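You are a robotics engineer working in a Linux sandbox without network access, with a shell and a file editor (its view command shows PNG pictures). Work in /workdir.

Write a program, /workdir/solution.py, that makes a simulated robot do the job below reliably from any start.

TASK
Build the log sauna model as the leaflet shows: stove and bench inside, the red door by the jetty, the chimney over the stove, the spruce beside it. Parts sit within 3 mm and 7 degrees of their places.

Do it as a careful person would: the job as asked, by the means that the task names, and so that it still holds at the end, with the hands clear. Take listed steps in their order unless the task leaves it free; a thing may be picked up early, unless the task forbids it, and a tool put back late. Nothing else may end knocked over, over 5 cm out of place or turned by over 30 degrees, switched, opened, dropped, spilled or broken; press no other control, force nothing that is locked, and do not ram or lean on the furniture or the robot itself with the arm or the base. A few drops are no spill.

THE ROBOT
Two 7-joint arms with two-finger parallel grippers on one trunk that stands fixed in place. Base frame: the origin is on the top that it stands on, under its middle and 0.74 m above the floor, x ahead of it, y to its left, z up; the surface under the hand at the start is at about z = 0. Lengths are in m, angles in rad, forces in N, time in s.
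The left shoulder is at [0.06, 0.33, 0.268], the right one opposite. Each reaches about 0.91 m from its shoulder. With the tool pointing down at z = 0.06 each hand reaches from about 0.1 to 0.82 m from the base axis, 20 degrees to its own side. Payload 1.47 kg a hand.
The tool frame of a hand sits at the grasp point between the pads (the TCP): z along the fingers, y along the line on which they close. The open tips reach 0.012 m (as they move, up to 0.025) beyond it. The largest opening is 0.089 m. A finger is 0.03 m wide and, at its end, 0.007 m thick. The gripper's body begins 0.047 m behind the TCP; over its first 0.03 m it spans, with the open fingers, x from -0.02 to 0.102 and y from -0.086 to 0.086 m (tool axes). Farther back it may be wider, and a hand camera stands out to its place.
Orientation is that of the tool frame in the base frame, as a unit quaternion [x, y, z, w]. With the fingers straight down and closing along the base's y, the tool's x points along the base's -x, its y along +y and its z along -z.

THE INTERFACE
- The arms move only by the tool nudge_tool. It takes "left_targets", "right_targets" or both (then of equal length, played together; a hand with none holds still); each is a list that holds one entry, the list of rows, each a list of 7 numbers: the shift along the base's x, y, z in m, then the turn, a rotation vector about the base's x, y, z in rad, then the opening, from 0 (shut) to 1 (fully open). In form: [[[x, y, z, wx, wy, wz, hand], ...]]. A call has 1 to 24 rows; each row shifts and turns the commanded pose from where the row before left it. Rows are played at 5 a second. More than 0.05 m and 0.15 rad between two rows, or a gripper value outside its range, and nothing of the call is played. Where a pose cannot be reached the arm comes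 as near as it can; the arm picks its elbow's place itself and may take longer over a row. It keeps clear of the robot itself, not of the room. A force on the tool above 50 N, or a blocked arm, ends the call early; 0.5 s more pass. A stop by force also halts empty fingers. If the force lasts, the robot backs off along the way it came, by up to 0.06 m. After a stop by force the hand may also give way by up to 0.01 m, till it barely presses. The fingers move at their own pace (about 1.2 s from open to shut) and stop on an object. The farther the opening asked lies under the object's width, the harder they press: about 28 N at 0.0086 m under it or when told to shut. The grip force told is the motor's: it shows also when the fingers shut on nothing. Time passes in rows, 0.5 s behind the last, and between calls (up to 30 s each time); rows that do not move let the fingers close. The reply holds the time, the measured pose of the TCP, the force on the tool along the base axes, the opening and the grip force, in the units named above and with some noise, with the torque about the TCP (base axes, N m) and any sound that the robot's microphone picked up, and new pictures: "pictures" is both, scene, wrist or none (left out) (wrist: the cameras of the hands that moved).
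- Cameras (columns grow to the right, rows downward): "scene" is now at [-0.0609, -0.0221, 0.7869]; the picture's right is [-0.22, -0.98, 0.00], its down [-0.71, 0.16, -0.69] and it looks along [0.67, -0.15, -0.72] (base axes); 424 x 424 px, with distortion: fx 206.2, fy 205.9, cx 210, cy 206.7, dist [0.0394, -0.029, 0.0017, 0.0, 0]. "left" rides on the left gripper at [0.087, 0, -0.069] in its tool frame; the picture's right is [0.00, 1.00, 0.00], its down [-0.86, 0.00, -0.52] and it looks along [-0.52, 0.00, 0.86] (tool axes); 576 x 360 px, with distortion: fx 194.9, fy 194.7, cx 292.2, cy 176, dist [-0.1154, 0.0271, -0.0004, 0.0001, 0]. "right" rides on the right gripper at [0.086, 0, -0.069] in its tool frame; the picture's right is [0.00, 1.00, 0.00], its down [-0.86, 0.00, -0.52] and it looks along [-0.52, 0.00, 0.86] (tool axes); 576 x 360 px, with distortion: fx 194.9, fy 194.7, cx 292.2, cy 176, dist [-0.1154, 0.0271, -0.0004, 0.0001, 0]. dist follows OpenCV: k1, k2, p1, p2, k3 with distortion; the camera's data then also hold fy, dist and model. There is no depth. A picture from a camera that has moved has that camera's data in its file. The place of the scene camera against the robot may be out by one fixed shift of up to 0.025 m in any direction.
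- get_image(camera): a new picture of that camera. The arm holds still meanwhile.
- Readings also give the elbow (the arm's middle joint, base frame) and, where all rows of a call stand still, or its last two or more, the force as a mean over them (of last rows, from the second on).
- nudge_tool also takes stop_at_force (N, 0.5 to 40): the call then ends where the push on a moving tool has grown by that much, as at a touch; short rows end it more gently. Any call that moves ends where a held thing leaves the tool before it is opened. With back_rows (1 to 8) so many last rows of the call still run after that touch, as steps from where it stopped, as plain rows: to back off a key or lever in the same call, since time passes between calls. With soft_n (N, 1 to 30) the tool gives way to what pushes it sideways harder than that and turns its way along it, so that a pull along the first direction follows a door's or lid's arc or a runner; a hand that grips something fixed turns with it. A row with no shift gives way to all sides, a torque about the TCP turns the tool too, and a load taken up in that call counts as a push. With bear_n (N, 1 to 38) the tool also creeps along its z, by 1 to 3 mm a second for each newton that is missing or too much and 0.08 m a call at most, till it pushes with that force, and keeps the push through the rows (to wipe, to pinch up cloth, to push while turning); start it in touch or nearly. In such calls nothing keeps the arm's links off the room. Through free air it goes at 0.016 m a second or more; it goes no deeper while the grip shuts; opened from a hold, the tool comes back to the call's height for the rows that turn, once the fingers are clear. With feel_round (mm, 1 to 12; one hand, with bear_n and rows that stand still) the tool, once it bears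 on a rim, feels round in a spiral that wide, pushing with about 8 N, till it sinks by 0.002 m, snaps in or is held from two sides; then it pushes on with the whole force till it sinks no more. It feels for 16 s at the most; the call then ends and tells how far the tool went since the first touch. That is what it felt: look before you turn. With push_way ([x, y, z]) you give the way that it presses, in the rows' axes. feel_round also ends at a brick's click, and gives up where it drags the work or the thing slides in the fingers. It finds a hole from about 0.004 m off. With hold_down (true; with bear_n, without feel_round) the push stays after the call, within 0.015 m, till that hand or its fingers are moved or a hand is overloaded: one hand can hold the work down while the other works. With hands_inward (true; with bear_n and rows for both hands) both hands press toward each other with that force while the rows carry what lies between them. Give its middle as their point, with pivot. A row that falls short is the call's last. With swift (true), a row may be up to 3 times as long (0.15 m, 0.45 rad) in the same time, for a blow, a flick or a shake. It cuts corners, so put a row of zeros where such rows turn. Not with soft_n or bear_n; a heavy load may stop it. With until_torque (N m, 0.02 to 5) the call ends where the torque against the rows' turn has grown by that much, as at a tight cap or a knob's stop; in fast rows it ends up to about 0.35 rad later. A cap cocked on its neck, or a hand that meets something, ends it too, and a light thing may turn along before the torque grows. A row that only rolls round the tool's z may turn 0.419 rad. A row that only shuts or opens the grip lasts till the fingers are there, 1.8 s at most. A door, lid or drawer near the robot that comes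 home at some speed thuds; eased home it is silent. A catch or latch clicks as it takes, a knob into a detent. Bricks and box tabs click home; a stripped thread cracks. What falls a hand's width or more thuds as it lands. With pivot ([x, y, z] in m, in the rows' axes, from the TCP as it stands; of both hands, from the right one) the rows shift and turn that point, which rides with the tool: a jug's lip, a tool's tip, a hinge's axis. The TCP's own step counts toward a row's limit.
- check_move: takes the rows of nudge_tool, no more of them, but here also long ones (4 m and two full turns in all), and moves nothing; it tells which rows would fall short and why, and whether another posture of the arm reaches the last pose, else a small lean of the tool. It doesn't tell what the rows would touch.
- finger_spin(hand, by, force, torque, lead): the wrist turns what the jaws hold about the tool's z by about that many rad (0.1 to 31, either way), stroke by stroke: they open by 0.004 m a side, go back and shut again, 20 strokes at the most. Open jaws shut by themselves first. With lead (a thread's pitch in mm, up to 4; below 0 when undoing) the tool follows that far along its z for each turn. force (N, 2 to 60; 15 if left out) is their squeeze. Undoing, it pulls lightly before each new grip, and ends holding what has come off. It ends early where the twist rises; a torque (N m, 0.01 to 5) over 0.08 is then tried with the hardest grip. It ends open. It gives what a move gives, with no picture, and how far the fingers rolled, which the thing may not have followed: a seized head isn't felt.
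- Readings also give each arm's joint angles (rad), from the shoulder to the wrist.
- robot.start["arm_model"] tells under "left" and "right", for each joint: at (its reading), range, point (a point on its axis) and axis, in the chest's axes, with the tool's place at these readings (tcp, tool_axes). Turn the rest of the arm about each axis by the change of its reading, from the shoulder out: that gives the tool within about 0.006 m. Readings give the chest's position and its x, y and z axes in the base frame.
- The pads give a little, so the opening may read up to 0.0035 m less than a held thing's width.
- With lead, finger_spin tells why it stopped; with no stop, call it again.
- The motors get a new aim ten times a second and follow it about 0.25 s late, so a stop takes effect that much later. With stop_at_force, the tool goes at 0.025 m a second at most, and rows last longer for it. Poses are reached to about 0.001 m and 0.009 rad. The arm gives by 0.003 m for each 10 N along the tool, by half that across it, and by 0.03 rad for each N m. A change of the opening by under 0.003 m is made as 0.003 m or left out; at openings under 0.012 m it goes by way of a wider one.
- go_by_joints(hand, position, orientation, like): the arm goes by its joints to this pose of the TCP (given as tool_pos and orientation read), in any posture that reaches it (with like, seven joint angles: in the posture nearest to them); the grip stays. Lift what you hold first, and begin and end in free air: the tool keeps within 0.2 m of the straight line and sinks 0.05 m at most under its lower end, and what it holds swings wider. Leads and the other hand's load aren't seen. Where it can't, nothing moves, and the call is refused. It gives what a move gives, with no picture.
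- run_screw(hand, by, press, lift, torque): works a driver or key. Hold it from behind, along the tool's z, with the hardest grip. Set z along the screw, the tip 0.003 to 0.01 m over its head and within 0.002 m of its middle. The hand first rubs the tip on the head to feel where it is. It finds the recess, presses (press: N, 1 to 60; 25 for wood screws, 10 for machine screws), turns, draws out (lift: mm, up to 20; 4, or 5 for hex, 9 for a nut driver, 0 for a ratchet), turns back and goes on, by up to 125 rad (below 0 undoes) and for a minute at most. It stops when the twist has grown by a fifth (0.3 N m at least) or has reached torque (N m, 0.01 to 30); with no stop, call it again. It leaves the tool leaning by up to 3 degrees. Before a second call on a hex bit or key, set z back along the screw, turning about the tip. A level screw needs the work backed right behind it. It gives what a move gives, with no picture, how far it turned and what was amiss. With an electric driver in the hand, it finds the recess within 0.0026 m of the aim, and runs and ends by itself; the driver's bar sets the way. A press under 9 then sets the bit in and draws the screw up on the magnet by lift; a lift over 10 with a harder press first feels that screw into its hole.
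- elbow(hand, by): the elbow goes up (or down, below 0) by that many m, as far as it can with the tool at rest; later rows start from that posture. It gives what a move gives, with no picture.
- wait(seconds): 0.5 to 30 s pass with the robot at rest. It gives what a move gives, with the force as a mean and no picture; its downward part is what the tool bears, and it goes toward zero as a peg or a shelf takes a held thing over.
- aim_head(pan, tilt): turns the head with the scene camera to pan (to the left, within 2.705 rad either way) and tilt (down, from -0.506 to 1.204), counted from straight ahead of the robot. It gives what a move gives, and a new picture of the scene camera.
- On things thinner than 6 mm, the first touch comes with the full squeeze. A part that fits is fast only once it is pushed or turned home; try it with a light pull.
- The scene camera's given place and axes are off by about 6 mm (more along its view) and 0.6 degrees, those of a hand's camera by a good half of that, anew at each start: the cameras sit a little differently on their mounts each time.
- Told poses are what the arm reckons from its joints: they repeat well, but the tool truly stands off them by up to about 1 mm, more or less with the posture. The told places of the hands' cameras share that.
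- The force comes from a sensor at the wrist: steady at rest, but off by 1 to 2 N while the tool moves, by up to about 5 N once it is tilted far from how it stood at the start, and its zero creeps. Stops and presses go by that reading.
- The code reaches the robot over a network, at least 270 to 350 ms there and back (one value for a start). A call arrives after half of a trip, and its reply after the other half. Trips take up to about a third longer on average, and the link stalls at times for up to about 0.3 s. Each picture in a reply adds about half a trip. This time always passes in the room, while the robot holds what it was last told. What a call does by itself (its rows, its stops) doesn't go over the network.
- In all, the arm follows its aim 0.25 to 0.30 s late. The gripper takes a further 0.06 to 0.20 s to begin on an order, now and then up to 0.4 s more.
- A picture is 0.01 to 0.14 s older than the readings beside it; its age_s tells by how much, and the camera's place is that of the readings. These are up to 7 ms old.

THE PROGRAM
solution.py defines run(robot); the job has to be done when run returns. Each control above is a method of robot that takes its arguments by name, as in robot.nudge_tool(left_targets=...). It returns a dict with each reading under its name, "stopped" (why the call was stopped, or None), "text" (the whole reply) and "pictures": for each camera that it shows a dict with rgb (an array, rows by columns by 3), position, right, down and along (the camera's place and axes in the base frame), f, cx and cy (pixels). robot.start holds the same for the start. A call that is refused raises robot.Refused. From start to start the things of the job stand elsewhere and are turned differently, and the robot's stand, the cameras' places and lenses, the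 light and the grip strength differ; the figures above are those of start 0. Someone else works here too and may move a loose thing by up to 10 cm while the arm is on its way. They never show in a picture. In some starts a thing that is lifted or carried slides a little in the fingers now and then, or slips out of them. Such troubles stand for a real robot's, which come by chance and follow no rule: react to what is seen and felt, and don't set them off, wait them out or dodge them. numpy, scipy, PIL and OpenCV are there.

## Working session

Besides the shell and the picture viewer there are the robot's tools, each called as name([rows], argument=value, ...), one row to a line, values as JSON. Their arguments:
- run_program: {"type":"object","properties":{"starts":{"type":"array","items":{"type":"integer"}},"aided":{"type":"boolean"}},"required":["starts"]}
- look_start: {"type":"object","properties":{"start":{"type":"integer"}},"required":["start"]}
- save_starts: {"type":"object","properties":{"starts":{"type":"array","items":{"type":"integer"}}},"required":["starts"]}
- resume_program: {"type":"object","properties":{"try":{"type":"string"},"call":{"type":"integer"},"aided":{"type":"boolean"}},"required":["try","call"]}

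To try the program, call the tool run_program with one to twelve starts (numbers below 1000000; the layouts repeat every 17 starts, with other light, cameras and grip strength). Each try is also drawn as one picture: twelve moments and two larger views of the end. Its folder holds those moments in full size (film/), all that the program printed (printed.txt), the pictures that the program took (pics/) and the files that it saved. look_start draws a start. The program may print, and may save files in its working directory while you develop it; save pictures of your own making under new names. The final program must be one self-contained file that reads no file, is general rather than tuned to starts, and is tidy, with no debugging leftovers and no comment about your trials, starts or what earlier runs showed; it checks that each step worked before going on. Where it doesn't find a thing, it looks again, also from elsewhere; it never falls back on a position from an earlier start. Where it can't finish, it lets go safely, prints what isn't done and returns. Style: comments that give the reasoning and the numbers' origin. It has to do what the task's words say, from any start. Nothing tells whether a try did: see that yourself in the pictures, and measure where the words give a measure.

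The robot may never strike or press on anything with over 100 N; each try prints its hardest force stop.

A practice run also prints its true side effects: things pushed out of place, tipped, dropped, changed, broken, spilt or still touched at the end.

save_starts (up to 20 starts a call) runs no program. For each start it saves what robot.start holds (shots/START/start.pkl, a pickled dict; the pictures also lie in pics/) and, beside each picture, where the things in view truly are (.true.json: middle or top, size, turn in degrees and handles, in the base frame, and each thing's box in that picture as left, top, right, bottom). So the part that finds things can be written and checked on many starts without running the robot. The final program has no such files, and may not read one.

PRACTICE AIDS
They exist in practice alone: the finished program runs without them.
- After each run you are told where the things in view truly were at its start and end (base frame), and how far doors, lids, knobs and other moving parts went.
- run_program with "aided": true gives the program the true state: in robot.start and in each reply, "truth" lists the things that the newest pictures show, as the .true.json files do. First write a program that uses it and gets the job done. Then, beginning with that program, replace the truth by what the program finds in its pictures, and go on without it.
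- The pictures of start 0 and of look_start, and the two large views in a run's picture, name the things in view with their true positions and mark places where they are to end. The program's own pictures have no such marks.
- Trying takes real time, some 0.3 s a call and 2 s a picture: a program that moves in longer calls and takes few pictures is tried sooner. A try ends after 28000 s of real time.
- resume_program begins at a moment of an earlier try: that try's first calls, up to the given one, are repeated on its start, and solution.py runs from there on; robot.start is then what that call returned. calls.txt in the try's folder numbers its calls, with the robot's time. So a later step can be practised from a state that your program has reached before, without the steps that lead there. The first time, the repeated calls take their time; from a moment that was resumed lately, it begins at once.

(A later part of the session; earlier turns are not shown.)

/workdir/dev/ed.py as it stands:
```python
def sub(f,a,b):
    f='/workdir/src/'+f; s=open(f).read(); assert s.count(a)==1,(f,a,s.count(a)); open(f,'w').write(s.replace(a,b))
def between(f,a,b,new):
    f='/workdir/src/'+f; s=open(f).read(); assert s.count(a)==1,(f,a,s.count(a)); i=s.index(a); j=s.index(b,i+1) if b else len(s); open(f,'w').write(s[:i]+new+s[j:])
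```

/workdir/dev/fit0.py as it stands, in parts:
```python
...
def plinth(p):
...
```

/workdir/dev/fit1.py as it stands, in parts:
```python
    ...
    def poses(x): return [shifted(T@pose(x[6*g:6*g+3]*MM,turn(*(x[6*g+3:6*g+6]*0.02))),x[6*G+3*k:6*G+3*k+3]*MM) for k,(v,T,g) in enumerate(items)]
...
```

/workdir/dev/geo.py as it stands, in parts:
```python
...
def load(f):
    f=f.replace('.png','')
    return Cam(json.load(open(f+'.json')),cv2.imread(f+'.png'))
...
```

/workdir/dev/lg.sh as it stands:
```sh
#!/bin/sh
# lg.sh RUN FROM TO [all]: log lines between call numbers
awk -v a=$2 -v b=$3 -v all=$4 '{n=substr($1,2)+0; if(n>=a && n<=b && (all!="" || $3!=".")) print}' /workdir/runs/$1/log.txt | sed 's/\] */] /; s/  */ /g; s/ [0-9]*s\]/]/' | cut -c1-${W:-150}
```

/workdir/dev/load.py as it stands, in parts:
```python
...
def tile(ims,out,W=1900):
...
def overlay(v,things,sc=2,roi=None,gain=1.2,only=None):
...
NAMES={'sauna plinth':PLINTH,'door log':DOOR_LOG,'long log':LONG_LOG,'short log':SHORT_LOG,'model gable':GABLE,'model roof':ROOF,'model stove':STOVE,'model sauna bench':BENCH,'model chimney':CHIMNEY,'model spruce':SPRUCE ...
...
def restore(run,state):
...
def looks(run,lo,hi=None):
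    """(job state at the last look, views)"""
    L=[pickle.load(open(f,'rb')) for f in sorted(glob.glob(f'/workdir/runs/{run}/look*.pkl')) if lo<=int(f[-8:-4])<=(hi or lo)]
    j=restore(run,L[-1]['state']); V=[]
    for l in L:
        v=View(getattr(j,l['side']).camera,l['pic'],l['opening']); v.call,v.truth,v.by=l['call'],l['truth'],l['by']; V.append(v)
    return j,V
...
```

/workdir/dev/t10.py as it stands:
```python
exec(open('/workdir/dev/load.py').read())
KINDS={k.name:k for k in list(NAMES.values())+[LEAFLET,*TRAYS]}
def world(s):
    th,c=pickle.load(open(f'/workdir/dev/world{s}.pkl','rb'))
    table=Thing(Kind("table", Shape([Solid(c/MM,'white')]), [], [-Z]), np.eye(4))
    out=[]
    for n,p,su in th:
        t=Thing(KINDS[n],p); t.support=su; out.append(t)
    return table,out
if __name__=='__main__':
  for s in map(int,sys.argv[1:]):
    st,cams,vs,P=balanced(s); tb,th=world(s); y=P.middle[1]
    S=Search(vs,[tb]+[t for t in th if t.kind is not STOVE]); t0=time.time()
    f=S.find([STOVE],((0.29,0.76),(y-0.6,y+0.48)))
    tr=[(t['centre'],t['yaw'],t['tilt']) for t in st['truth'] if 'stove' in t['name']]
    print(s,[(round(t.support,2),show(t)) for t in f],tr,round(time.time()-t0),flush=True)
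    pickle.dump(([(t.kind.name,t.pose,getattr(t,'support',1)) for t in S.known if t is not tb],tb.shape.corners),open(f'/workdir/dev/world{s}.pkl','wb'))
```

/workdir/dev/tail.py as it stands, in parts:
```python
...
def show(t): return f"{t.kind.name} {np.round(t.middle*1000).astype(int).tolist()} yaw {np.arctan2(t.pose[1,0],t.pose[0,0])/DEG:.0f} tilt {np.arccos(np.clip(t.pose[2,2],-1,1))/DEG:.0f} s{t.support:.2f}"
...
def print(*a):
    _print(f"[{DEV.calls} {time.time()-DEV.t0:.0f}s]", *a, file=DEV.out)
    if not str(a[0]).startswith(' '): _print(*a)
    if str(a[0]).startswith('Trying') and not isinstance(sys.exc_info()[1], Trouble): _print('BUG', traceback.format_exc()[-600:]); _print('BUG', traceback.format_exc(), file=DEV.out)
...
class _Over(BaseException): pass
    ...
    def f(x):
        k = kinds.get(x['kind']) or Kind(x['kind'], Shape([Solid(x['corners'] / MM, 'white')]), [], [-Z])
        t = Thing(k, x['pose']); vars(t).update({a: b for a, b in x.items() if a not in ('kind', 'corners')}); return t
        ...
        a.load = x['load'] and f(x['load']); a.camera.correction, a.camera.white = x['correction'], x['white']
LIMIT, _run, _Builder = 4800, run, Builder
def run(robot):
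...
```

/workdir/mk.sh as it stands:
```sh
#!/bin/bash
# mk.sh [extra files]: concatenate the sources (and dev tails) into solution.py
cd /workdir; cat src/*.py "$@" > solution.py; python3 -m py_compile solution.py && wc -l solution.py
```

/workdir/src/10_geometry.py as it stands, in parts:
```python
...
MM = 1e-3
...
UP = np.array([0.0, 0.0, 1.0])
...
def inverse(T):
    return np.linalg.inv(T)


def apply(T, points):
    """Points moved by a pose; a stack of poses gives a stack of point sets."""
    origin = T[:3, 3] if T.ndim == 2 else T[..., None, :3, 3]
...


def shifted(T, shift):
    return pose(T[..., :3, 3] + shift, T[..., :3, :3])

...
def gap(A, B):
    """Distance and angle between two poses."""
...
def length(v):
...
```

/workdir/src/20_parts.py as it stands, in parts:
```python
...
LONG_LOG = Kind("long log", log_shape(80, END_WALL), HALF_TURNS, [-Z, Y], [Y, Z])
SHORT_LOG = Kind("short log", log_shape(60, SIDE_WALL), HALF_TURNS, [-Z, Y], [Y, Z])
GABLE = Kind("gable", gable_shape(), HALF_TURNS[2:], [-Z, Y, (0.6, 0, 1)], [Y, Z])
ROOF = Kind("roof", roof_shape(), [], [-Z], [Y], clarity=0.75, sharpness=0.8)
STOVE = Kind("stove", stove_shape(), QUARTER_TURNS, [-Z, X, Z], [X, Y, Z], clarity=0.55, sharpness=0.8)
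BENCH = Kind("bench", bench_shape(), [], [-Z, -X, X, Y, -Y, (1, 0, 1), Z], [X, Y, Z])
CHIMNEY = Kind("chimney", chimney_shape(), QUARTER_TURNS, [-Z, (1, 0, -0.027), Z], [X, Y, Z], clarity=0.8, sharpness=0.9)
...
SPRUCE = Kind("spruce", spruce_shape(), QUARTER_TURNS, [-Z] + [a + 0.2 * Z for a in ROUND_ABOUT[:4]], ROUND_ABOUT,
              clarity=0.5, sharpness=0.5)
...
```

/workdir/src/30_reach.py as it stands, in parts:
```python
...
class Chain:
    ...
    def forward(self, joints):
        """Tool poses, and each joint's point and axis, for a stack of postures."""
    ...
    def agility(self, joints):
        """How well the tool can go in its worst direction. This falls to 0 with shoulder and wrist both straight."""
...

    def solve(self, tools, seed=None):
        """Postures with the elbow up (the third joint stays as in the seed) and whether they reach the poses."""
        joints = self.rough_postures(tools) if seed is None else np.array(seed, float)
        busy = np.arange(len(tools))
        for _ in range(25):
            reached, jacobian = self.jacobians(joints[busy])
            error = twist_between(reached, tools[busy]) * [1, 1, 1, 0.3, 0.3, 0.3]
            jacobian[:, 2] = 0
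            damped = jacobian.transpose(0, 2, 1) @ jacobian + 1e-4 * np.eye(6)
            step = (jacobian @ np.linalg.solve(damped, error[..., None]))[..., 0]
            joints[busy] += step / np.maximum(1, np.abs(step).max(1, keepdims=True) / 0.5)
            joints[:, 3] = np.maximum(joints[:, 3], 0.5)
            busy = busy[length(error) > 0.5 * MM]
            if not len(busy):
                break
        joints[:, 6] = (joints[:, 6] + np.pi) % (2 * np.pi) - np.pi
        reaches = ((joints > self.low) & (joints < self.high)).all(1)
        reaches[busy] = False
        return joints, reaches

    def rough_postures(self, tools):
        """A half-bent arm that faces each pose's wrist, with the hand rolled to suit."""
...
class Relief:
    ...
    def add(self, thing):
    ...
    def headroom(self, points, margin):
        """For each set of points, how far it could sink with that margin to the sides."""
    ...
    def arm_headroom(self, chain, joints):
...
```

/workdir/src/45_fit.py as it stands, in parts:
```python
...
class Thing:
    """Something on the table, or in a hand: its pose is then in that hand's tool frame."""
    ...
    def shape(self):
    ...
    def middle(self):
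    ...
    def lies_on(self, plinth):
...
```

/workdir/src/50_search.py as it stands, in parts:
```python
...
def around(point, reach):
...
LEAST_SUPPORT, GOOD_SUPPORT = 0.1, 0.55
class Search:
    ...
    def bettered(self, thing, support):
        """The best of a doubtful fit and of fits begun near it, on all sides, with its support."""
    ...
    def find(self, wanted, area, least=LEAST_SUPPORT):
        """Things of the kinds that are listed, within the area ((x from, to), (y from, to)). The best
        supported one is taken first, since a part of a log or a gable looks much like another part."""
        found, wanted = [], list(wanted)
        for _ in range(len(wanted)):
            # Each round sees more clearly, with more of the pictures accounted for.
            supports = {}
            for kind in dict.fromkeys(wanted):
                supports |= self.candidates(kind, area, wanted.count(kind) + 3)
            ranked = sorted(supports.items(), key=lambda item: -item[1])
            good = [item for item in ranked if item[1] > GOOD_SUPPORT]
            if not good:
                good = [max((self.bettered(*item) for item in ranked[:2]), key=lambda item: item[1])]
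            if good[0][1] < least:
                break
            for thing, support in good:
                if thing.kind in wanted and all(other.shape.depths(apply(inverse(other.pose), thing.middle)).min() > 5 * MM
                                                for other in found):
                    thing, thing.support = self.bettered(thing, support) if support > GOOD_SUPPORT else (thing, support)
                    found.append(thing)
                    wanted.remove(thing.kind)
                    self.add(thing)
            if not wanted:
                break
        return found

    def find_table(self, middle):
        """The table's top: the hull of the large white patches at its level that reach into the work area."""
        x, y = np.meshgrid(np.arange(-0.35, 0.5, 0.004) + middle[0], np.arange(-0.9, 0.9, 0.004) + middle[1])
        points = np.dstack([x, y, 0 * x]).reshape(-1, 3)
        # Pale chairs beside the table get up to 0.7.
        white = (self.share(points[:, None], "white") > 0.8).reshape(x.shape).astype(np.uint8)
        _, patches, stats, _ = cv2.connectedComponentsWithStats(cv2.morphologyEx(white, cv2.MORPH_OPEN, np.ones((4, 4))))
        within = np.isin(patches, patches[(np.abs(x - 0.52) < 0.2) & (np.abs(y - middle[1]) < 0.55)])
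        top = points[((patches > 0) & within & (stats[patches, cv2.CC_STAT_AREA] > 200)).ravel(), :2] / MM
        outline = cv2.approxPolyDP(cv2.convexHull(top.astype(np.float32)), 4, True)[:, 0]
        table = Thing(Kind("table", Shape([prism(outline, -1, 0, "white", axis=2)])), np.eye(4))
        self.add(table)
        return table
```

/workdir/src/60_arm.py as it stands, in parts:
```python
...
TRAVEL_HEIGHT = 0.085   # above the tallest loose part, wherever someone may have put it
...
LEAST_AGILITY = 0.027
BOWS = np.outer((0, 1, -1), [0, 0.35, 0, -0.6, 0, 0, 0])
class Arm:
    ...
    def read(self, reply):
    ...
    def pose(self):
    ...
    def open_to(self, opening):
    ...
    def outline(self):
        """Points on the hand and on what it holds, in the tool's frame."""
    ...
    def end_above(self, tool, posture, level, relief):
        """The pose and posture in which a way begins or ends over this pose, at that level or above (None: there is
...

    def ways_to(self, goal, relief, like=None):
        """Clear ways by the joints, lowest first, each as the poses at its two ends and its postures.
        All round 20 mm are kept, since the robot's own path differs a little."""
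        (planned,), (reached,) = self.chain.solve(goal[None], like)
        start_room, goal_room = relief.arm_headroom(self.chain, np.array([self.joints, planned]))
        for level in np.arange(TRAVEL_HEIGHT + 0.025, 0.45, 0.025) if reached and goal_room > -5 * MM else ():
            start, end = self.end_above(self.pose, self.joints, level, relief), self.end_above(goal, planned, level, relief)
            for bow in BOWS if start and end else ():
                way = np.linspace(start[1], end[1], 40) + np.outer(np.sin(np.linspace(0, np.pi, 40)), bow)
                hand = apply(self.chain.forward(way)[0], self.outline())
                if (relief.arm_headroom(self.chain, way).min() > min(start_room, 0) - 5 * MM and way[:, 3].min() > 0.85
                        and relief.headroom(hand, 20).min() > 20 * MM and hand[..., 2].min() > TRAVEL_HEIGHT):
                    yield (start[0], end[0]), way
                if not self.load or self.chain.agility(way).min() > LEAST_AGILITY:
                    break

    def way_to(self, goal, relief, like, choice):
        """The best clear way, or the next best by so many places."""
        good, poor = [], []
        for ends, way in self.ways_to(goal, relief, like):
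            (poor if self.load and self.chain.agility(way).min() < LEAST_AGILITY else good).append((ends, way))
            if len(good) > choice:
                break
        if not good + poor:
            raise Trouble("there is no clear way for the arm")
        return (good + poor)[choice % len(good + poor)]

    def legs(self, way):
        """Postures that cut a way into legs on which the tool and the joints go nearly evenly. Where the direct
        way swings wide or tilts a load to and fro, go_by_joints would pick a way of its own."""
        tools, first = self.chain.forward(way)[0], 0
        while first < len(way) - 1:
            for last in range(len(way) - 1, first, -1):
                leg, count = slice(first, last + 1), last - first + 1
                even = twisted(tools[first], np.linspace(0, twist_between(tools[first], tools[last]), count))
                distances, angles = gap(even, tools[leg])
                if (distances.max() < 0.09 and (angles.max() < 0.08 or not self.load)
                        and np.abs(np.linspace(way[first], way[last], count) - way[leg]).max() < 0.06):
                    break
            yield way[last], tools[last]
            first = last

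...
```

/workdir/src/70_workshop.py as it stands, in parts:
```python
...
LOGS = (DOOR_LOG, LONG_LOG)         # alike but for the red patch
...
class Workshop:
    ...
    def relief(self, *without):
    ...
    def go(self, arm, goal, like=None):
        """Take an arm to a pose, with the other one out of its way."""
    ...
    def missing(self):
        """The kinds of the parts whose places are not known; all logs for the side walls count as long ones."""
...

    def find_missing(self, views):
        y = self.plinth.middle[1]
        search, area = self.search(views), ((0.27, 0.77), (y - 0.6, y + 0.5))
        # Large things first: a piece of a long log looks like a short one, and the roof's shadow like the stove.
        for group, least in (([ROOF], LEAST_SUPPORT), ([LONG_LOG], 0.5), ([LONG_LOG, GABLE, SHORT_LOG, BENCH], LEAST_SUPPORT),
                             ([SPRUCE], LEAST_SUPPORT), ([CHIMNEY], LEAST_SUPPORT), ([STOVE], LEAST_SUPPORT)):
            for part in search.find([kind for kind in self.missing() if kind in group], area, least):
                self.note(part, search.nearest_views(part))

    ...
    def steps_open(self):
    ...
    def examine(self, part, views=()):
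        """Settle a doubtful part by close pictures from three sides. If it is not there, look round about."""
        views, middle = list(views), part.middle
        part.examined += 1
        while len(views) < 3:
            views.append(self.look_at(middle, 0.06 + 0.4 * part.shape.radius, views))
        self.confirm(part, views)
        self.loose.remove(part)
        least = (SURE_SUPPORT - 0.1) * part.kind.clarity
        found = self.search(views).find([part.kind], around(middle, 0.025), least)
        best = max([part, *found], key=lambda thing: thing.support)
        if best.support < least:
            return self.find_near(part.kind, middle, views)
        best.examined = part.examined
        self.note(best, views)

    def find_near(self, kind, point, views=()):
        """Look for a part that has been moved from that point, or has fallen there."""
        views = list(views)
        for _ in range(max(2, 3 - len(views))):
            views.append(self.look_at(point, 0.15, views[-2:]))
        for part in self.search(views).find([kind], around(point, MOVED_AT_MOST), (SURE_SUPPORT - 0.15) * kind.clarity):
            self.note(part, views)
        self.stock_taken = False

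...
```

```bash
cd /workdir; cat > dev/t9.py <<'E'
__name__='x'; exec(open('/workdir/dev/t10.py').read())
j,V=looks('025_start50',226,245)
ims=[overlay(v,[Thing(STOVE,pose([0.227,-0.247,0])),Thing(STOVE,pose([0.205,-0.358,0]))],1,None,1.3) for v in V[3:9]]
tile(ims,'/workdir/v/a.png',1750)
print([(t['name'],t['centre']) for v in V for t in v.truth if 'stove' in t['name']])
E
OMP_NUM_THREADS=1 python dev/t9.py
```

```text
[('model stove', [0.209, -0.354, 0.011]), ('model stove', [0.209, -0.354, 0.011]), ('model stove', [0.209, -0.354, 0.011]), ('model stove', [0.209, -0.354, 0.011]), ('model stove', [0.209, -0.354, 0.011]), ('model stove', [0.209, -0.354, 0.011]), ('model stove', [0.209, -0.354, 0.011]), ('model stove', [0.209, -0.354, 0.011]), ('model stove', [0.209, -0.354, 0.011]), ('model stove', [0.209, -0.354, 0.011])]
```

```bash
cd /workdir; cp -r src dev/src_025; cat > /tmp/e.py <<'E'
exec(open('/workdir/dev/ed.py').read())
sub('50_search.py',"good = [item for item in ranked if item[1] > GOOD_SUPPORT]","good = [item for item in ranked if item[1] > max(GOOD_SUPPORT, least)]")
sub('50_search.py',"thing, thing.support = self.bettered(thing, support) if support > GOOD_SUPPORT else (thing, support)","thing, thing.support = self.bettered(thing, support) if support > GOOD_SUPPORT else (thing, support)")
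sub('50_search.py',"np.arange(-0.35, 0.5, 0.004) + middle[0]","np.arange(0.1, 1.0, 0.004)")
between('70_workshop.py',"    def find_missing(self, views):","            for part in search.find(","""    def find_missing(self, views):
        # Parts are laid out in front of the leaflet, but one that has fallen may have bounced past it.
        y, nearest = self.plinth.middle[1], 0.12 if self.surveyed else 0.27
        search, area = self.search(views), ((nearest, 0.77), (y - 0.6, y + 0.55))
        # Large things first: a piece of a long log looks like a short one, and the roof's shadow like the stove.
        for group, least in (([ROOF], LEAST_SUPPORT), ([LONG_LOG], 0.6), ([LONG_LOG, GABLE, SHORT_LOG, BENCH], LEAST_SUPPORT),
                             ([SPRUCE], LEAST_SUPPORT), ([CHIMNEY], LEAST_SUPPORT), ([STOVE], LEAST_SUPPORT)):
""")
E
python /tmp/e.py; cat dev/ed.py; grep -n "def find_missing" -A12 src/70_workshop.py; grep -n "class Thing" -A32 src/45_fit.py
```

```text
def sub(f,a,b):
    f='/workdir/src/'+f; s=open(f).read(); assert s.count(a)==1,(f,a,s.count(a)); open(f,'w').write(s.replace(a,b))
def between(f,a,b,new):
    f='/workdir/src/'+f; s=open(f).read(); assert s.count(a)==1,(f,a,s.count(a)); i=s.index(a); j=s.index(b,i+1) if b else len(s); open(f,'w').write(s[:i]+new+s[j:])
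189:    def find_missing(self, views):
190-        # Parts are laid out in front of the leaflet, but one that has fallen may have bounced past it.
191-        y, nearest = self.plinth.middle[1], 0.12 if self.surveyed else 0.27
192-        search, area = self.search(views), ((nearest, 0.77), (y - 0.6, y + 0.55))
193-        # Large things first: a piece of a long log looks like a short one, and the roof's shadow like the stove.
194-        for group, least in (([ROOF], LEAST_SUPPORT), ([LONG_LOG], 0.6), ([LONG_LOG, GABLE, SHORT_LOG, BENCH], LEAST_SUPPORT),
195-                             ([SPRUCE], LEAST_SUPPORT), ([CHIMNEY], LEAST_SUPPORT), ([STOVE], LEAST_SUPPORT)):
196-            for part in search.find([kind for kind in self.missing() if kind in group], area, least):
197-                self.note(part, search.nearest_views(part))
198-
199-    def tell_doors(self):
200-        """The reddest of the loose logs are the door's."""
201-        doors = KIT.count(DOOR_LOG) - sum(part.kind is DOOR_LOG for part in self.built)
5:class Thing:
6-    """Something on the table, or in a hand: its pose is then in that hand's tool frame."""
7-
8-    def __init__(self, kind, place, held=False):
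9-        self.kind, self.pose, self.held = kind, place, held
10-        self.support = 0.0      # how well the pictures speak for this pose
11-        self.examined = 0       # how often close pictures from three sides have been taken of it
12-        self.redness = 0.0      # of a log's middle
13-
14-    @property
15-    def shape(self):
16-        return self.kind.shape
17-
18-    @property
19-    def middle(self):
20-        return apply(self.pose, self.shape.middle)
21-
22-    def lies_on(self, plinth):
23-        return (np.abs(apply(inverse(plinth.pose), self.middle)) < plinth.shape.high)[:2].all()
24-
25-    def frame(self, view):
26-        """From the frame that the pose is given in to the camera's."""
27-        return inverse(view.pose) @ view.tool if self.held else inverse(view.pose)
28-
29-    def seen_from(self, view):
30-        return self.frame(view) @ self.pose
31-
32-
33-def unhidden(view, points, things):
34-    """Which of the points (camera frame) are in the picture and behind neither the hand nor these things."""
35-    seen = view.read(view.open_pixels, view.camera.project(points))
36-    for thing in things:
37-        if seen.any():
```

```bash
cd /workdir; cat > /tmp/e.py <<'E'
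exec(open('/workdir/dev/ed.py').read())
sub('70_workshop.py',"""        best = max([part, *found], key=lambda thing: thing.support)
        if best.support < least:
""","""        best = max([part, *found], key=lambda thing: thing.support)
        if best.kind in (*LOGS, SHORT_LOG) and not best.lies_on(self.plinth):
            best = self.long_or_short(best, views)
        if best.support < least:
""")
sub('70_workshop.py',"""    def find_near(self, kind, point, views=()):""","""    def long_or_short(self, log, views):
        \"\"\"This log, or one of the other length if that fits clearly better: a short log in line with another part looks
        like a long one. If there is then one too many of that length, the least sure of them is looked for anew.\"\"\"
        kind, alike = (LONG_LOG, LOGS) if log.kind is SHORT_LOG else (SHORT_LOG, (SHORT_LOG,))
        rivals = sorted((part for part in self.loose if part.kind in alike), key=lambda part: part.support)
        if kind in self.missing() or rivals:
            for log in self.search(views).find([kind], around(log.middle, 0.025), max(log.support + 0.1, GOOD_SUPPORT)):
                if kind not in self.missing():
                    self.loose.remove(rivals[0])
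                self.stock_taken = False
        return log

    def find_near(self, kind, point, views=()):""")
E
python /tmp/e.py; W=130 dev/lg.sh 025_start50 34 96 | grep -v " way " | cut -c1-130 | tail -22
```

```text
[34] short log [669, -236, 18] yaw 90 tilt 0 s0.50 0
[34] bench [612, -772, 41] yaw -92 tilt 90 s0.32 0
[34] spruce [404, -175, 41] yaw -1 tilt 0 s0.47 0
[34] chimney [404, -261, 29] yaw 1 tilt 0 s0.69 0
[34] stove [709, -887, 17] yaw 85 tilt 0 s0.63 0
[34] examine roof [390, -868, 36] yaw 160 tilt 4 s0.39
[41] confirm True roof [390, -868, 34] yaw 160 tilt 4 s0.59 [-0.4 -0.4 -1.7 -2.1 0.9 -2.3] 0
[41] note examine roof [390, -868, 34] yaw 160 tilt 4 s0.59
[41] examine short log [669, -236, 18] yaw 90 tilt 0 s0.50
[53] confirm True short log [669, -236, 18] yaw 90 tilt 0 s0.46 [-0.5 0.4 0.2 -1. 0.5 -2.8] 0
[53] note examine short log [669, -236, 18] yaw 90 tilt 0 s0.49
[53] examine bench [612, -772, 41] yaw -92 tilt 90 s0.32
[65] confirm False bench [612, -772, 41] yaw -92 tilt 90 s0.13 [0. 0. 0. 0. 0. 0.] 0
[65] find_near bench [ 612. -772. 41.]
[69] note find_near bench [617, -773, 38] yaw 65 tilt 28 s0.26
[69] examine spruce [404, -175, 41] yaw -1 tilt 0 s0.47
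[76] confirm True spruce [403, -176, 41] yaw 1 tilt 0 s0.42 [-0.2 -0.6 0.3 0.6 -1.4 36.9] 0
[76] note examine spruce [403, -176, 41] yaw 1 tilt 0 s0.42
[76] examine bench [617, -773, 38] yaw 65 tilt 28 s0.26
[89] confirm False bench [617, -773, 38] yaw 65 tilt 28 s0.19 [0. 0. 0. 0. 0. 0.] 0
[89] find_near bench [ 617. -773. 38.]
[93] note find_near bench [618, -772, 37] yaw 67 tilt 26 s0.25
```

```bash
cd /workdir; cat > dev/t9.py <<'E'
__name__='x'; exec(open('/workdir/dev/t10.py').read())
j,V=looks('025_start50',42,53)
p=[t for t in j.loose if t.kind is SHORT_LOG and abs(t.middle[0]-0.669)<0.01][0]
t0=time.time()
j.examine(p,V)
for t in j.loose:
    if 'log' in t.kind.name: print(show(t),round(t.support,2))
print([k.name for k in j.missing()],time.time()-t0)
# survey again
for run,hi in (('025_start50',34),):
    j,V=looks(run,0,hi); V=[v for v in V if v.by=='look_down'][-9:]
    j=restore(run,int(sorted(glob.glob(f'/workdir/runs/{run}/state*'))[1][-8:-4])); j.loose=[]; j.surveyed=False
    t0=time.time(); j.find_missing(V)
    for t in j.loose: print(show(t),round(t.support,2))
    print(time.time()-t0)
E
OMP_NUM_THREADS=1 python dev/t9.py
```

```text
long log [624, -216, 18] yaw 90 tilt 0 0.77
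long log [536, -216, 18] yaw 90 tilt 0 0.73
long log [449, -216, 18] yaw 90 tilt 0 0.72
door log [580, -216, 18] yaw 90 tilt 0 0.62
door log [492, -216, 18] yaw 90 tilt 1 0.6
short log [513, -677, 18] yaw 90 tilt 0 0.74
short log [693, -717, 16] yaw 119 tilt 11 0.72
short log [559, -677, 18] yaw 90 tilt 1 0.69
door log [669, -216, 18] yaw 90 tilt 0 0.7
['short log'] 6.371375322341919
roof [390, -868, 36] yaw 160 tilt 4 0.39
long log [624, -216, 18] yaw 90 tilt 0 0.77
long log [536, -216, 18] yaw 90 tilt 0 0.73
long log [449, -216, 18] yaw 90 tilt 0 0.72
door log [580, -216, 18] yaw 90 tilt 0 0.62
door log [492, -216, 18] yaw 90 tilt 1 0.6
bench [616, -772, 25] yaw 66 tilt 0 0.81
gable [468, -677, 31] yaw 90 tilt 0 0.75
short log [513, -677, 18] yaw 90 tilt 0 0.74
short log [605, -677, 18] yaw 90 tilt 0 0.71
short log [693, -717, 16] yaw 119 tilt 13 0.71
short log [559, -677, 18] yaw 90 tilt 1 0.69
gable [358, -690, 10] yaw 86 tilt 92 0.59
door log [668, -216, 18] yaw 90 tilt 0 0.57
spruce [404, -175, 41] yaw -1 tilt 0 0.47
chimney [404, -261, 29] yaw 1 tilt 0 0.69
stove [709, -887, 17] yaw 85 tilt 0 0.63
63.942007541656494
```

```bash
cd /workdir; cat > dev/resurvey.py <<'E'
__name__='x'; exec(open('/workdir/dev/t10.py').read())
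for run in sys.argv[1:]:
    states=sorted(glob.glob(f'/workdir/runs/{run}/state*'))
    log=open(f'/workdir/runs/{run}/log.txt').read().splitlines()
    hi=int([l for l in log if '   table ' in l][0].split()[0][1:])
    j,V=looks(run,0,hi); V=[v for v in V if v.by=='look_down' and v.call>6]
    V=V[-9:] if len(V)<=10 else V[-10:]
    j2=restore(run,int(states[1][-8:-4])); j.fixtures=j2.fixtures; j.loose=[]; j.surveyed=False
    l=[pickle.load(open(f,'rb')) for f in sorted(glob.glob(f'/workdir/runs/{run}/look*.pkl')) if int(f[-8:-4])>hi][0]
    j.fixtures=restore(run,l['state']).fixtures
    T={(t['name'],tuple(np.round(t['centre'],2))):t for v in V for t in v.truth or [] if t['name'] in NAMES and 'plinth' not in t['name']}
    t0=time.time(); j.find_missing(V); bad=[]
    for t in j.loose:
        d=min([length(np.array(x['centre'][:2])-t.middle[:2]) for x in T.values() if NAMES[x['name']] is t.kind],default=9)
        if d>0.008: bad.append((show(t),round(t.support,2),round(d*1000)))
    print(run,len(T),'missing',[k.name for k in j.missing()],'bad',bad,'logs',sorted(round(float(t.support),2) for t in j.loose if 'log' in t.kind.name)[:3],round(time.time()-t0),flush=True)
E
export OMP_NUM_THREADS=1; (python dev/resurvey.py 020_start35 020_start39 020_start43 020_start46 021_start34 021_start36 021_start37 021_start38 021_start40 021_start41 > /tmp/rs1.txt 2>&1 &) ; (python dev/resurvey.py 024_start42 024_start44 024_start45 024_start47 024_start48 024_start49 025_start56 025_start59 025_start66 > /tmp/rs2.txt 2>&1 &); grep -n "def hand_points" -A22 src/20_parts.py; grep -n "^def " src/10_geometry.py
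```

```text
244:def hand_points(opening):
245-    """Points on the fingers' ends, and points on the rest of the hand."""
246-    return _hand_points(round(opening / MM))
247-
248-
29:def pose(position=(0, 0, 0), rotation=np.eye(3)):
37:def turn(x=0.0, y=0.0, z=0.0):
42:def inverse(T):
46:def apply(T, points):
52:def shifted(T, shift):
56:def twisted(T, twist):
62:def twist_between(A, B):
68:def gap(A, B):
74:def length(v):
78:def unit(v):
82:def turn_onto(a, b):
108:def box(x0, x1, y0, y1, z0, z1, colour):
112:def prism(outline, start, end, colour, axis=0):
117:def circle(radius, sides, x=0.0, y=0.0):
122:def cone(r0, r1, z0, z1, colour, sides=16, x=0.0, y=0.0):
```

```bash
cd /workdir; cat > /tmp/e.py <<'E'
exec(open('/workdir/dev/ed.py').read())
sub('30_reach.py','''    def solve(self, tools, seed=None):
        """Postures with the elbow up (the third joint stays as in the seed) and whether they reach the poses."""
        joints = self.rough_postures(tools) if seed is None else np.array(seed, float)
        busy = np.arange(len(tools))
        for _ in range(25):
''','''    def solve(self, tools, seed=None, rounds=25, damping=0.01):
        """Postures with the elbow up (the third joint stays as in the seed) and whether they reach the poses."""
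        joints = self.rough_postures(tools) if seed is None else np.array(seed, float)
        busy = np.arange(len(tools))
        for _ in range(rounds):
''')
sub('30_reach.py',"@ jacobian + 1e-4 * np.eye(6)","@ jacobian + damping ** 2 * np.eye(6)")
between('60_arm.py',"    def ways_to(self, goal, relief, like=None):","    def way_to(self, goal","""    def least_heights(self, tools, relief):
        \"\"\"How low these poses may lie on a way. All round 20 mm are kept, since the robot's own path differs a little.\"\"\"
        hand = apply(tools, self.outline())
        return tools[:, 2, 3] - np.minimum(relief.headroom(hand, 20) - 20 * MM, hand[..., 2].min(-1) - TRAVEL_HEIGHT)

    def kept_low(self, way, level, relief):
        \"\"\"The way drawn tight like a string over this level and over what stands in it. A way that is straight in
        the joints sags, so its ends would have to lie high; and the higher a part falls, the farther it bounces.\"\"\"
        tools = self.chain.forward(way)[0]
        tools[1:-1, 2, 3] = np.maximum(self.least_heights(tools[1:-1], relief) + 5 * MM, level)
        heights, (first, last, at) = tools[:, 2, 3], np.ogrid[:len(way), :len(way), :len(way)]
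        chords = heights[first] + (heights[last] - heights[first]) * (at - first) / np.maximum(last - first, 1)
        tools[:, 2, 3] = np.where((first <= at) & (at <= last), chords, 0).max((0, 1))
        # Few and damped rounds keep a wrist that is nearly straight from swinging round.
        return self.chain.solve(tools, way, rounds=4, damping=0.05)[0]

    def ways_to(self, goal, relief, like=None):
        \"\"\"Clear ways by the joints, lowest first, each as the poses at its two ends and its postures.\"\"\"
        (planned,), (reached,) = self.chain.solve(goal[None], like)
        start_room, goal_room = relief.arm_headroom(self.chain, np.array([self.joints, planned]))
        least = self.least_heights(np.array([self.pose, goal]), relief) + 5 * MM
        for level in np.arange(least.min(), 0.45, 0.025) if reached and goal_room > -5 * MM else ():
            start = self.end_above(self.pose, self.joints, max(level, least[0]), relief)
            end = self.end_above(goal, planned, max(level, least[1]), relief)
            for bow in BOWS if start and end else ():
                plain = np.linspace(start[1], end[1], 40) + np.outer(np.sin(np.linspace(0, np.pi, 40)), bow)
                for way in [self.kept_low(plain, level, relief), plain] if self.load else [plain]:
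                    tools = self.chain.forward(way)[0]
                    if (relief.arm_headroom(self.chain, way).min() > min(start_room, 0) - 5 * MM and way[:, 3].min() > 0.85
                            and (tools[:, 2, 3] > self.least_heights(tools, relief)).all()):
                        yield (start[0], end[0]), way
                if not self.load or self.chain.agility(plain).min() > LEAST_AGILITY:
                    break

""")
sub('60_arm.py',"""                distances, angles = gap(even, tools[leg])
                if (distances.max() < 0.09 and (angles.max() < 0.08 or not self.load)
                        and np.abs(np.linspace(way[first], way[last], count) - way[leg]).max() < 0.06):
                    break
""","""                distances, angles = gap(even, tools[leg])
                cut = gap(self.chain.forward(np.linspace(way[first], way[last], count))[0], tools[leg])
                if distances.max() < 0.09 and (angles.max() < 0.08 or not self.load) and max(cut[0] + 0.1 * cut[1]) < 0.012:
                    break
""")
E
python /tmp/e.py; cat > dev/ways.py <<'E'
__name__='x'; exec(open('/workdir/dev/t10.py').read())
NewArm=Arm; exec(open('/workdir/dev/src_025/60_arm.py').read()); OldArm=Arm; Arm=NewArm
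rows=[]
for run in sys.argv[1:]:
    L=[pickle.load(open(f,'rb')) for f in sorted(glob.glob(f'/workdir/runs/{run}/look*.pkl'))]
    for a,b in zip(L,L[1:]):
        if a['by']=='take' and b['by']=='put' and a['side']==b['side']:
            j=restore(run,a['state']); arm=getattr(j,a['side']); goal=getattr(restore(run,b['state']),a['side']).pose; relief=j.relief(); out=[]
            for cls in (OldArm,NewArm):
                arm.__class__=cls; t0=time.time()
                try:
                    ends,way=arm.way_to(goal,relief,None,0); legs=list(arm.legs(way))
                    z=apply(arm.chain.forward(way)[0]@arm.load.pose,arm.load.shape.corners)[...,2].min(1)
                    out+=[z.mean()*1000,z.max()*1000,len(legs),arm.chain.agility(way).min()*1000,time.time()-t0]
                except Trouble: out+=[np.nan]*5
            rows.append(out)
            if np.isnan(out).any() or out[6]>170 or out[7]>5 or out[8]<27: print(run,a['call'],arm.load.kind.name,np.round(out).astype(int),flush=True)
rows=np.array(rows); print(len(rows),np.nanmean(rows,0)); print(np.nanpercentile(rows,90,axis=0))
E
OMP_NUM_THREADS=1 python dev/ways.py 025_start44 025_start66 021_start38 021_start41 2>&1 | tail -40; cat /tmp/rs1.txt /tmp/rs2.txt
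```

```text
021_start38 680 chimney [194 201   2  33   0 206 215   2  42   0]
69 [114.896 118.62    1.406  97.813   0.104 100.464 107.005   1.493  98.626   0.036]
[152.149 155.766   2.    126.3     0.166 123.158 139.379   2.    126.587   0.055]
020_start35 15 missing [] bad [('spruce [306, -196, 11] yaw 62 tilt 103', np.float64(0.48), 9000), ('chimney [404, -261, 29] yaw 90 tilt 0', np.float64(0.71), 9000)] logs [0.62, 0.63, 0.67] 54
024_start42 16 missing [] bad [('spruce [403, -174, 42] yaw -1 tilt 0', np.float64(0.45), 9000)] logs [0.62, 0.63, 0.65] 53
```

```bash
cd /workdir; sed -n 70,100p dev/tail.py; grep -n "def building_steps" -A28 src/20_parts.py; cat /tmp/rs1.txt /tmp/rs2.txt
```

```text
    import os, resource
    start = robot.start
    def made(robot):
        if start['clock'] > 0:
            d, n = open('/workdir/dev/resume.txt').read().split(); DEV.calls = int(n)
            robot.start = pickle.load(open(f'/workdir/runs/{d}/start.pkl', 'rb'))
        pickle.dump(robot.start, open('start.pkl', 'wb')); j = _Builder(robot)
        if start['clock'] > 0: _restore(j, pickle.load(open(f'/workdir/runs/{d}/state{int(n):04d}.pkl', 'rb')))
        DEV.job = j
        return j
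    globals()['Builder'] = made
    try:
        if os.path.exists('/workdir/dev/hook.py'): exec(open('/workdir/dev/hook.py').read(), globals())
        _run(robot)
    except (Exception, _Over):
        print(traceback.format_exc()[-700:])
    pickle.dump(_state(DEV.job), open('final.pkl', 'wb'))
    print('end: built', len(DEV.job.built), f'{time.time()-DEV.t0:.0f}s cpu {time.process_time():.0f}s rss {resource.getrusage(0).ru_maxrss // 1000}')
174:def building_steps():
175-    """The leaflet's steps in their order: (kind, its place on the plinth)."""
176-    def at(x, y, z, yaw=0.0):
177-        return pose(np.array([x, y, z]) * MM, turn(z=yaw))
178-
179-    steps = [(STOVE, at(*STOVE_AT, SOCKET_FLOOR)), (BENCH, at(*BENCH_AT, SOCKET_FLOOR))]
180-    for course in range(3):
181-        # Side walls start on the lawn, end walls on the sills, half a log higher.
182-        z = LAWN + 0.3 + (course + 0.5) * COURSE
183-        steps += [(DOOR_LOG, at(CABIN_X, CABIN_Y - SIDE_WALL, z)), (LONG_LOG, at(CABIN_X, CABIN_Y + SIDE_WALL, z))]
184-        kind, z = (SHORT_LOG, z + COURSE / 2) if course < 2 else (GABLE, z)
185-        steps += [(kind, at(CABIN_X + side * END_WALL, CABIN_Y, z, np.pi / 2)) for side in (-1, 1)]
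186-    return steps + [(ROOF, at(CABIN_X, CABIN_Y, z)), (CHIMNEY, at(CABIN_X + COLLAR_X, CABIN_Y, z + 47.7)),
187-                    (SPRUCE, at(*SPRUCE_AT, SOCKET_FLOOR))]
188-
189-
190-# ---------------------------------------------------------------------------
191-# The hand, in its tool frame
192-# ---------------------------------------------------------------------------
193-
194-FULL_OPENING = 0.0887
195-CAMERA_MOUNT = pose([0.0867, 0, -0.069], turn(-0.4254, -0.4256, 1.5282))    # as the robot tells it
196-
197-
198-def fingertip(opening):
199-    """How far the tips reach past the TCP. Each finger swings on 55 mm links, which gives
200-    the stated 12 mm when open and 25 mm when nearly shut."""
201-    return np.sqrt(0.055 ** 2 - (opening / 2 - 0.009) ** 2) - 0.030
202-
020_start35 15 missing [] bad [('spruce [306, -196, 11] yaw 62 tilt 103', np.float64(0.48), 9000), ('chimney [404, -261, 29] yaw 90 tilt 0', np.float64(0.71), 9000)] logs [0.62, 0.63, 0.67] 54
024_start42 16 missing [] bad [('spruce [403, -174, 42] yaw -1 tilt 0', np.float64(0.45), 9000)] logs [0.62, 0.63, 0.65] 53
```

```bash
cd /workdir; cat > dev/hook.py <<'E'
# dev only: drop chosen parts over the cabin to exercise the recovery
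_n = int(os.getcwd().split('start')[-1].split('/')[0]) if 'start' in os.getcwd() else -1
_drops = {51: (0, 4, 8, 12), 52: (1, 5, 9, 14), 53: (2, 6, 10, 15), 54: (3, 7, 11, 16), 55: (1, 7, 13, 15)}.get(_n, ())
_done, _rng, _put = set(), np.random.default_rng(_n + 1), _Builder.put
def _dropput(j, arm, place, final):
    step = min(j.steps_open())
    if final and step in _drops and step not in _done:
        _done.add(step)
        off = np.r_[_rng.uniform(-0.05, 0.05, 2), 0]
        tool = shifted(place @ inverse(arm.load.pose), off)
        j.go(arm, shifted(tool, (arm.least_heights(tool[None], j.relief())[0] + 0.005 - tool[2, 3]) * UP))
        print('DROP', arm.load.kind.name, (off * 1000).round(), round(arm.pose[2, 3] * 1000))
        arm.open_to(arm.opening + 0.02)
        arm.open_to(0)
    _put(j, arm, place, final)
_Builder.put = _dropput
print('hook', os.getcwd(), _drops)
E
sleep 420; cat /tmp/rs1.txt /tmp/rs2.txt; ps aux | grep resurvey | wc -l
```

```text
020_start35 15 missing [] bad [('spruce [306, -196, 11] yaw 62 tilt 103', np.float64(0.48), 9000), ('chimney [404, -261, 29] yaw 90 tilt 0', np.float64(0.71), 9000)] logs [0.62, 0.63, 0.67] 54
020_start39 15 missing [] bad [('spruce [287, 191, 12] yaw -3 tilt 103', np.float64(0.55), 9000), ('chimney [342, 112, 10] yaw 167 tilt 88', np.float64(0.53), 9000), ('stove [749, -501, 11] yaw -23 tilt 90', np.float64(0.11), 118)] logs [0.6, 0.62, 0.64] 51
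020_start43 15 missing [] bad [('spruce [396, 145, 40] yaw 25 tilt 0', np.float64(0.36), 9000), ('chimney [351, 11, 8] yaw -170 tilt 88', np.float64(0.49), 9000)] logs [0.52, 0.54, 0.56] 72
020_start46 16 missing [] bad [('spruce [386, -186, 41] yaw 28 tilt 0', np.float64(0.46), 9000)] logs [0.6, 0.62, 0.67] 64
021_start34 15 missing [] bad [('spruce [368, 255, 11] yaw 6 tilt 101', np.float64(0.56), 9000), ('chimney [390, 19, 30] yaw 87 tilt 0', np.float64(0.71), 9000)] logs [0.52, 0.58, 0.61] 60
021_start36 16 missing [] bad [('spruce [395, -160, 41] yaw 47 tilt 0', np.float64(0.48), 9000)] logs [0.61, 0.63, 0.65] 43
021_start37 15 missing [] bad [('spruce [368, 109, 41] yaw 35 tilt 0', np.float64(0.53), 9000), ('chimney [405, -8, 29] yaw -1 tilt 0', np.float64(0.68), 9000)] logs [0.49, 0.54, 0.55] 73
021_start38 15 missing [] bad [('spruce [404, -174, 40] yaw 8 tilt 0', np.float64(0.43), 9000), ('chimney [404, -259, 29] yaw 0 tilt 0', np.float64(0.69), 9000)] logs [0.62, 0.62, 0.63] 44
024_start42 16 missing [] bad [('spruce [403, -174, 42] yaw -1 tilt 0', np.float64(0.45), 9000)] logs [0.62, 0.63, 0.65] 53
024_start44 16 missing [] bad [('spruce [405, -176, 41] yaw 7 tilt 0', np.float64(0.4), 9000)] logs [0.61, 0.62, 0.63] 53
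024_start45 15 missing [] bad [('spruce [413, 257, 13] yaw -87 tilt 101', np.float64(0.51), 9000), ('chimney [406, 41, 30] yaw -0 tilt 0', np.float64(0.72), 9000)] logs [0.62, 0.65, 0.67] 45
024_start47 15 missing [] bad [('spruce [407, 133, 40] yaw 27 tilt 0', np.float64(0.47), 9000), ('chimney [389, 4, 29] yaw 100 tilt 0', np.float64(0.68), 9000)] logs [0.57, 0.6, 0.65] 56
024_start48 17 missing [] bad [] logs [0.59, 0.62, 0.62] 61
024_start49 15 missing [] bad [('spruce [391, -185, 41] yaw 14 tilt 0', np.float64(0.53), 9000), ('chimney [407, -258, 29] yaw 1 tilt 0', np.float64(0.71), 9000)] logs [0.62, 0.66, 0.67] 43
025_start56 15 missing [] bad [('spruce [284, 191, 12] yaw -3 tilt 103', np.float64(0.49), 9000), ('chimney [339, 111, 8] yaw 169 tilt 88', np.float64(0.5), 9000)] logs [0.54, 0.55, 0.55] 88
025_start59 15 missing [] bad [('spruce [404, -174, 40] yaw -6 tilt 0', np.float64(0.43), 9000), ('chimney [388, -235, 29] yaw 58 tilt 0', np.float64(0.67), 9000)] logs [0.62, 0.63, 0.65] 39
025_start66 15 missing [] bad [('spruce [391, -186, 41] yaw 12 tilt 0', np.float64(0.49), 9000), ('chimney [407, -259, 29] yaw 1 tilt 0', np.float64(0.72), 9000)] logs [0.63, 0.68, 0.69] 54
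2
```

```bash
cd /workdir; cp dev/hook.py /tmp/hook.py; echo 'print(os.getcwd(), os.listdir(".")); raise _Over' > dev/hook.py; ./mk.sh dev/tail.py
```

```text
2557 solution.py
```

run_program(starts=[51], aided=true)

```text
start 51: the program crashed; ended at 0 s after 0 calls; force stops 0; side effects: none; picture: runs/026_start51/film.png
truly, at the start (base frame, m): sauna plinth middle [0.486, -0.16, 0.015], turned 87.0 degrees; model stove middle [0.671, -0.539, 0.027], turned -178.0 degrees; model sauna bench middle [0.621, -0.489, 0.025], turned 103.0 degrees; door log middle [0.67, 0.085, 0.019], turned 90.0 degrees; long log middle [0.626, 0.085, 0.019], turned 90.0 degrees; short log middle [0.648, -0.331, 0.019], turned -83.0 degrees; short log middle [0.601, -0.376, 0.019], turned 91.0 degrees; door log middle [0.582, 0.085, 0.019], turned 90.0 degrees; long log middle [0.538, 0.085, 0.019], turned 90.0 degrees; short log middle [0.555, -0.377, 0.019], turned 91.0 degrees; short log middle [0.509, -0.378, 0.019], turned 91.0 degrees; door log middle [0.494, 0.085, 0.019], turned 90.0 degrees; long log middle [0.45, 0.085, 0.019], turned 90.0 degrees; model gable middle [0.463, -0.379, 0.03], turned 91.0 degrees; model gable middle [0.417, -0.38, 0.03], turned 91.0 degrees; model roof middle [0.39, -0.57, 0.035], turned 88.0 degrees
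truly, at the end (base frame, m): sauna plinth middle [0.486, -0.16, 0.015], turned 87.0 degrees; model stove middle [0.671, -0.539, 0.027], turned -178.0 degrees; model sauna bench middle [0.621, -0.489, 0.025], turned 103.0 degrees; door log middle [0.67, 0.085, 0.019], turned 90.0 degrees; long log middle [0.626, 0.085, 0.019], turned 90.0 degrees; short log middle [0.648, -0.331, 0.019], turned -83.0 degrees; short log middle [0.601, -0.376, 0.019], turned 91.0 degrees; door log middle [0.582, 0.085, 0.019], turned 90.0 degrees; long log middle [0.538, 0.085, 0.019], turned 90.0 degrees; short log middle [0.555, -0.377, 0.019], turned 91.0 degrees; short log middle [0.509, -0.378, 0.019], turned 91.0 degrees; door log middle [0.494, 0.085, 0.019], turned 90.0 degrees; long log middle [0.45, 0.085, 0.019], turned 90.0 degrees; model gable middle [0.463, -0.379, 0.03], turned 91.0 degrees; model gable middle [0.417, -0.38, 0.03], turned 91.0 degrees; model roof middle [0.39, -0.57, 0.035], turned 88.0 degrees
Traceback (most recent call last):
  File "solution.py", line 2552, in run
    if os.path.exists('/workdir/dev/hook.py'): exec(open('/workdir/dev/hook.py').read(), globals())
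                                               ~~~~^^^^^^^^^^^^^^^^^^^^^^^^^^^^^^^^^^^^^^^^^^^^^^^^
  File "<string>", line 1, in <module>
NameError: name 'os' is not defined. Did you forget to import 'os'?

Traceback (most recent call last):
  File "solution.py", line 2556, in run
    pickle.dump(_state(DEV.job), open('final.pkl', 'wb'))
                ~~~~~~^^^^^^^^^
  File "solution.py", line 2493, in _state
    return dict(plinth=j.plinth and f(j.plinth), **{n: [f(t) for t in getattr(j, n)] for n in ('fixtures', 'loose', 'built', 'unseen')},
                       ^^^^^^^^
AttributeError: 'NoneType' object has no attribute 'plinth'
```

```bash
cd /workdir; cat > dev/hook.py <<'E'
# dev only: drop chosen parts over the cabin to exercise the recovery
_done, _put = set(), _Builder.put
def _dropput(j, arm, place, final):
    start = arm.robot.start
    _n = int(abs(sum(start['left_tool_pos'])) * 1e4)
    _rng = np.random.default_rng(_n + len(_done))
    _drops = ((0, 4, 8, 12), (1, 5, 9, 14), (2, 6, 10, 15), (3, 7, 11, 16), (1, 7, 13, 15))[_n % 5]
    if any('stove' in t['name'] and t['centre'][1] < -0.86 and t['centre'][0] > 0.7 for t in start['truth']): _drops = ()
    step = min(j.steps_open())
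    if final and step in _drops and step not in _done:
        _done.add(step)
        off = np.r_[_rng.uniform(-0.05, 0.05, 2), 0]
        tool = shifted(place @ inverse(arm.load.pose), off)
        j.go(arm, shifted(tool, (arm.least_heights(tool[None], j.relief())[0] + 0.005 - tool[2, 3]) * UP))
        print('DROP', step, arm.load.kind.name, (off * 1000).round(), round(arm.pose[2, 3] * 1000))
        arm.open_to(arm.opening + 0.02)
        arm.open_to(0)
    _put(j, arm, place, final)
_Builder.put = _dropput
E
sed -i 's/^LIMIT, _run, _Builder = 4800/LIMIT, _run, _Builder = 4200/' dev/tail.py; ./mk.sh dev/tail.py
```

```text
2557 solution.py
```

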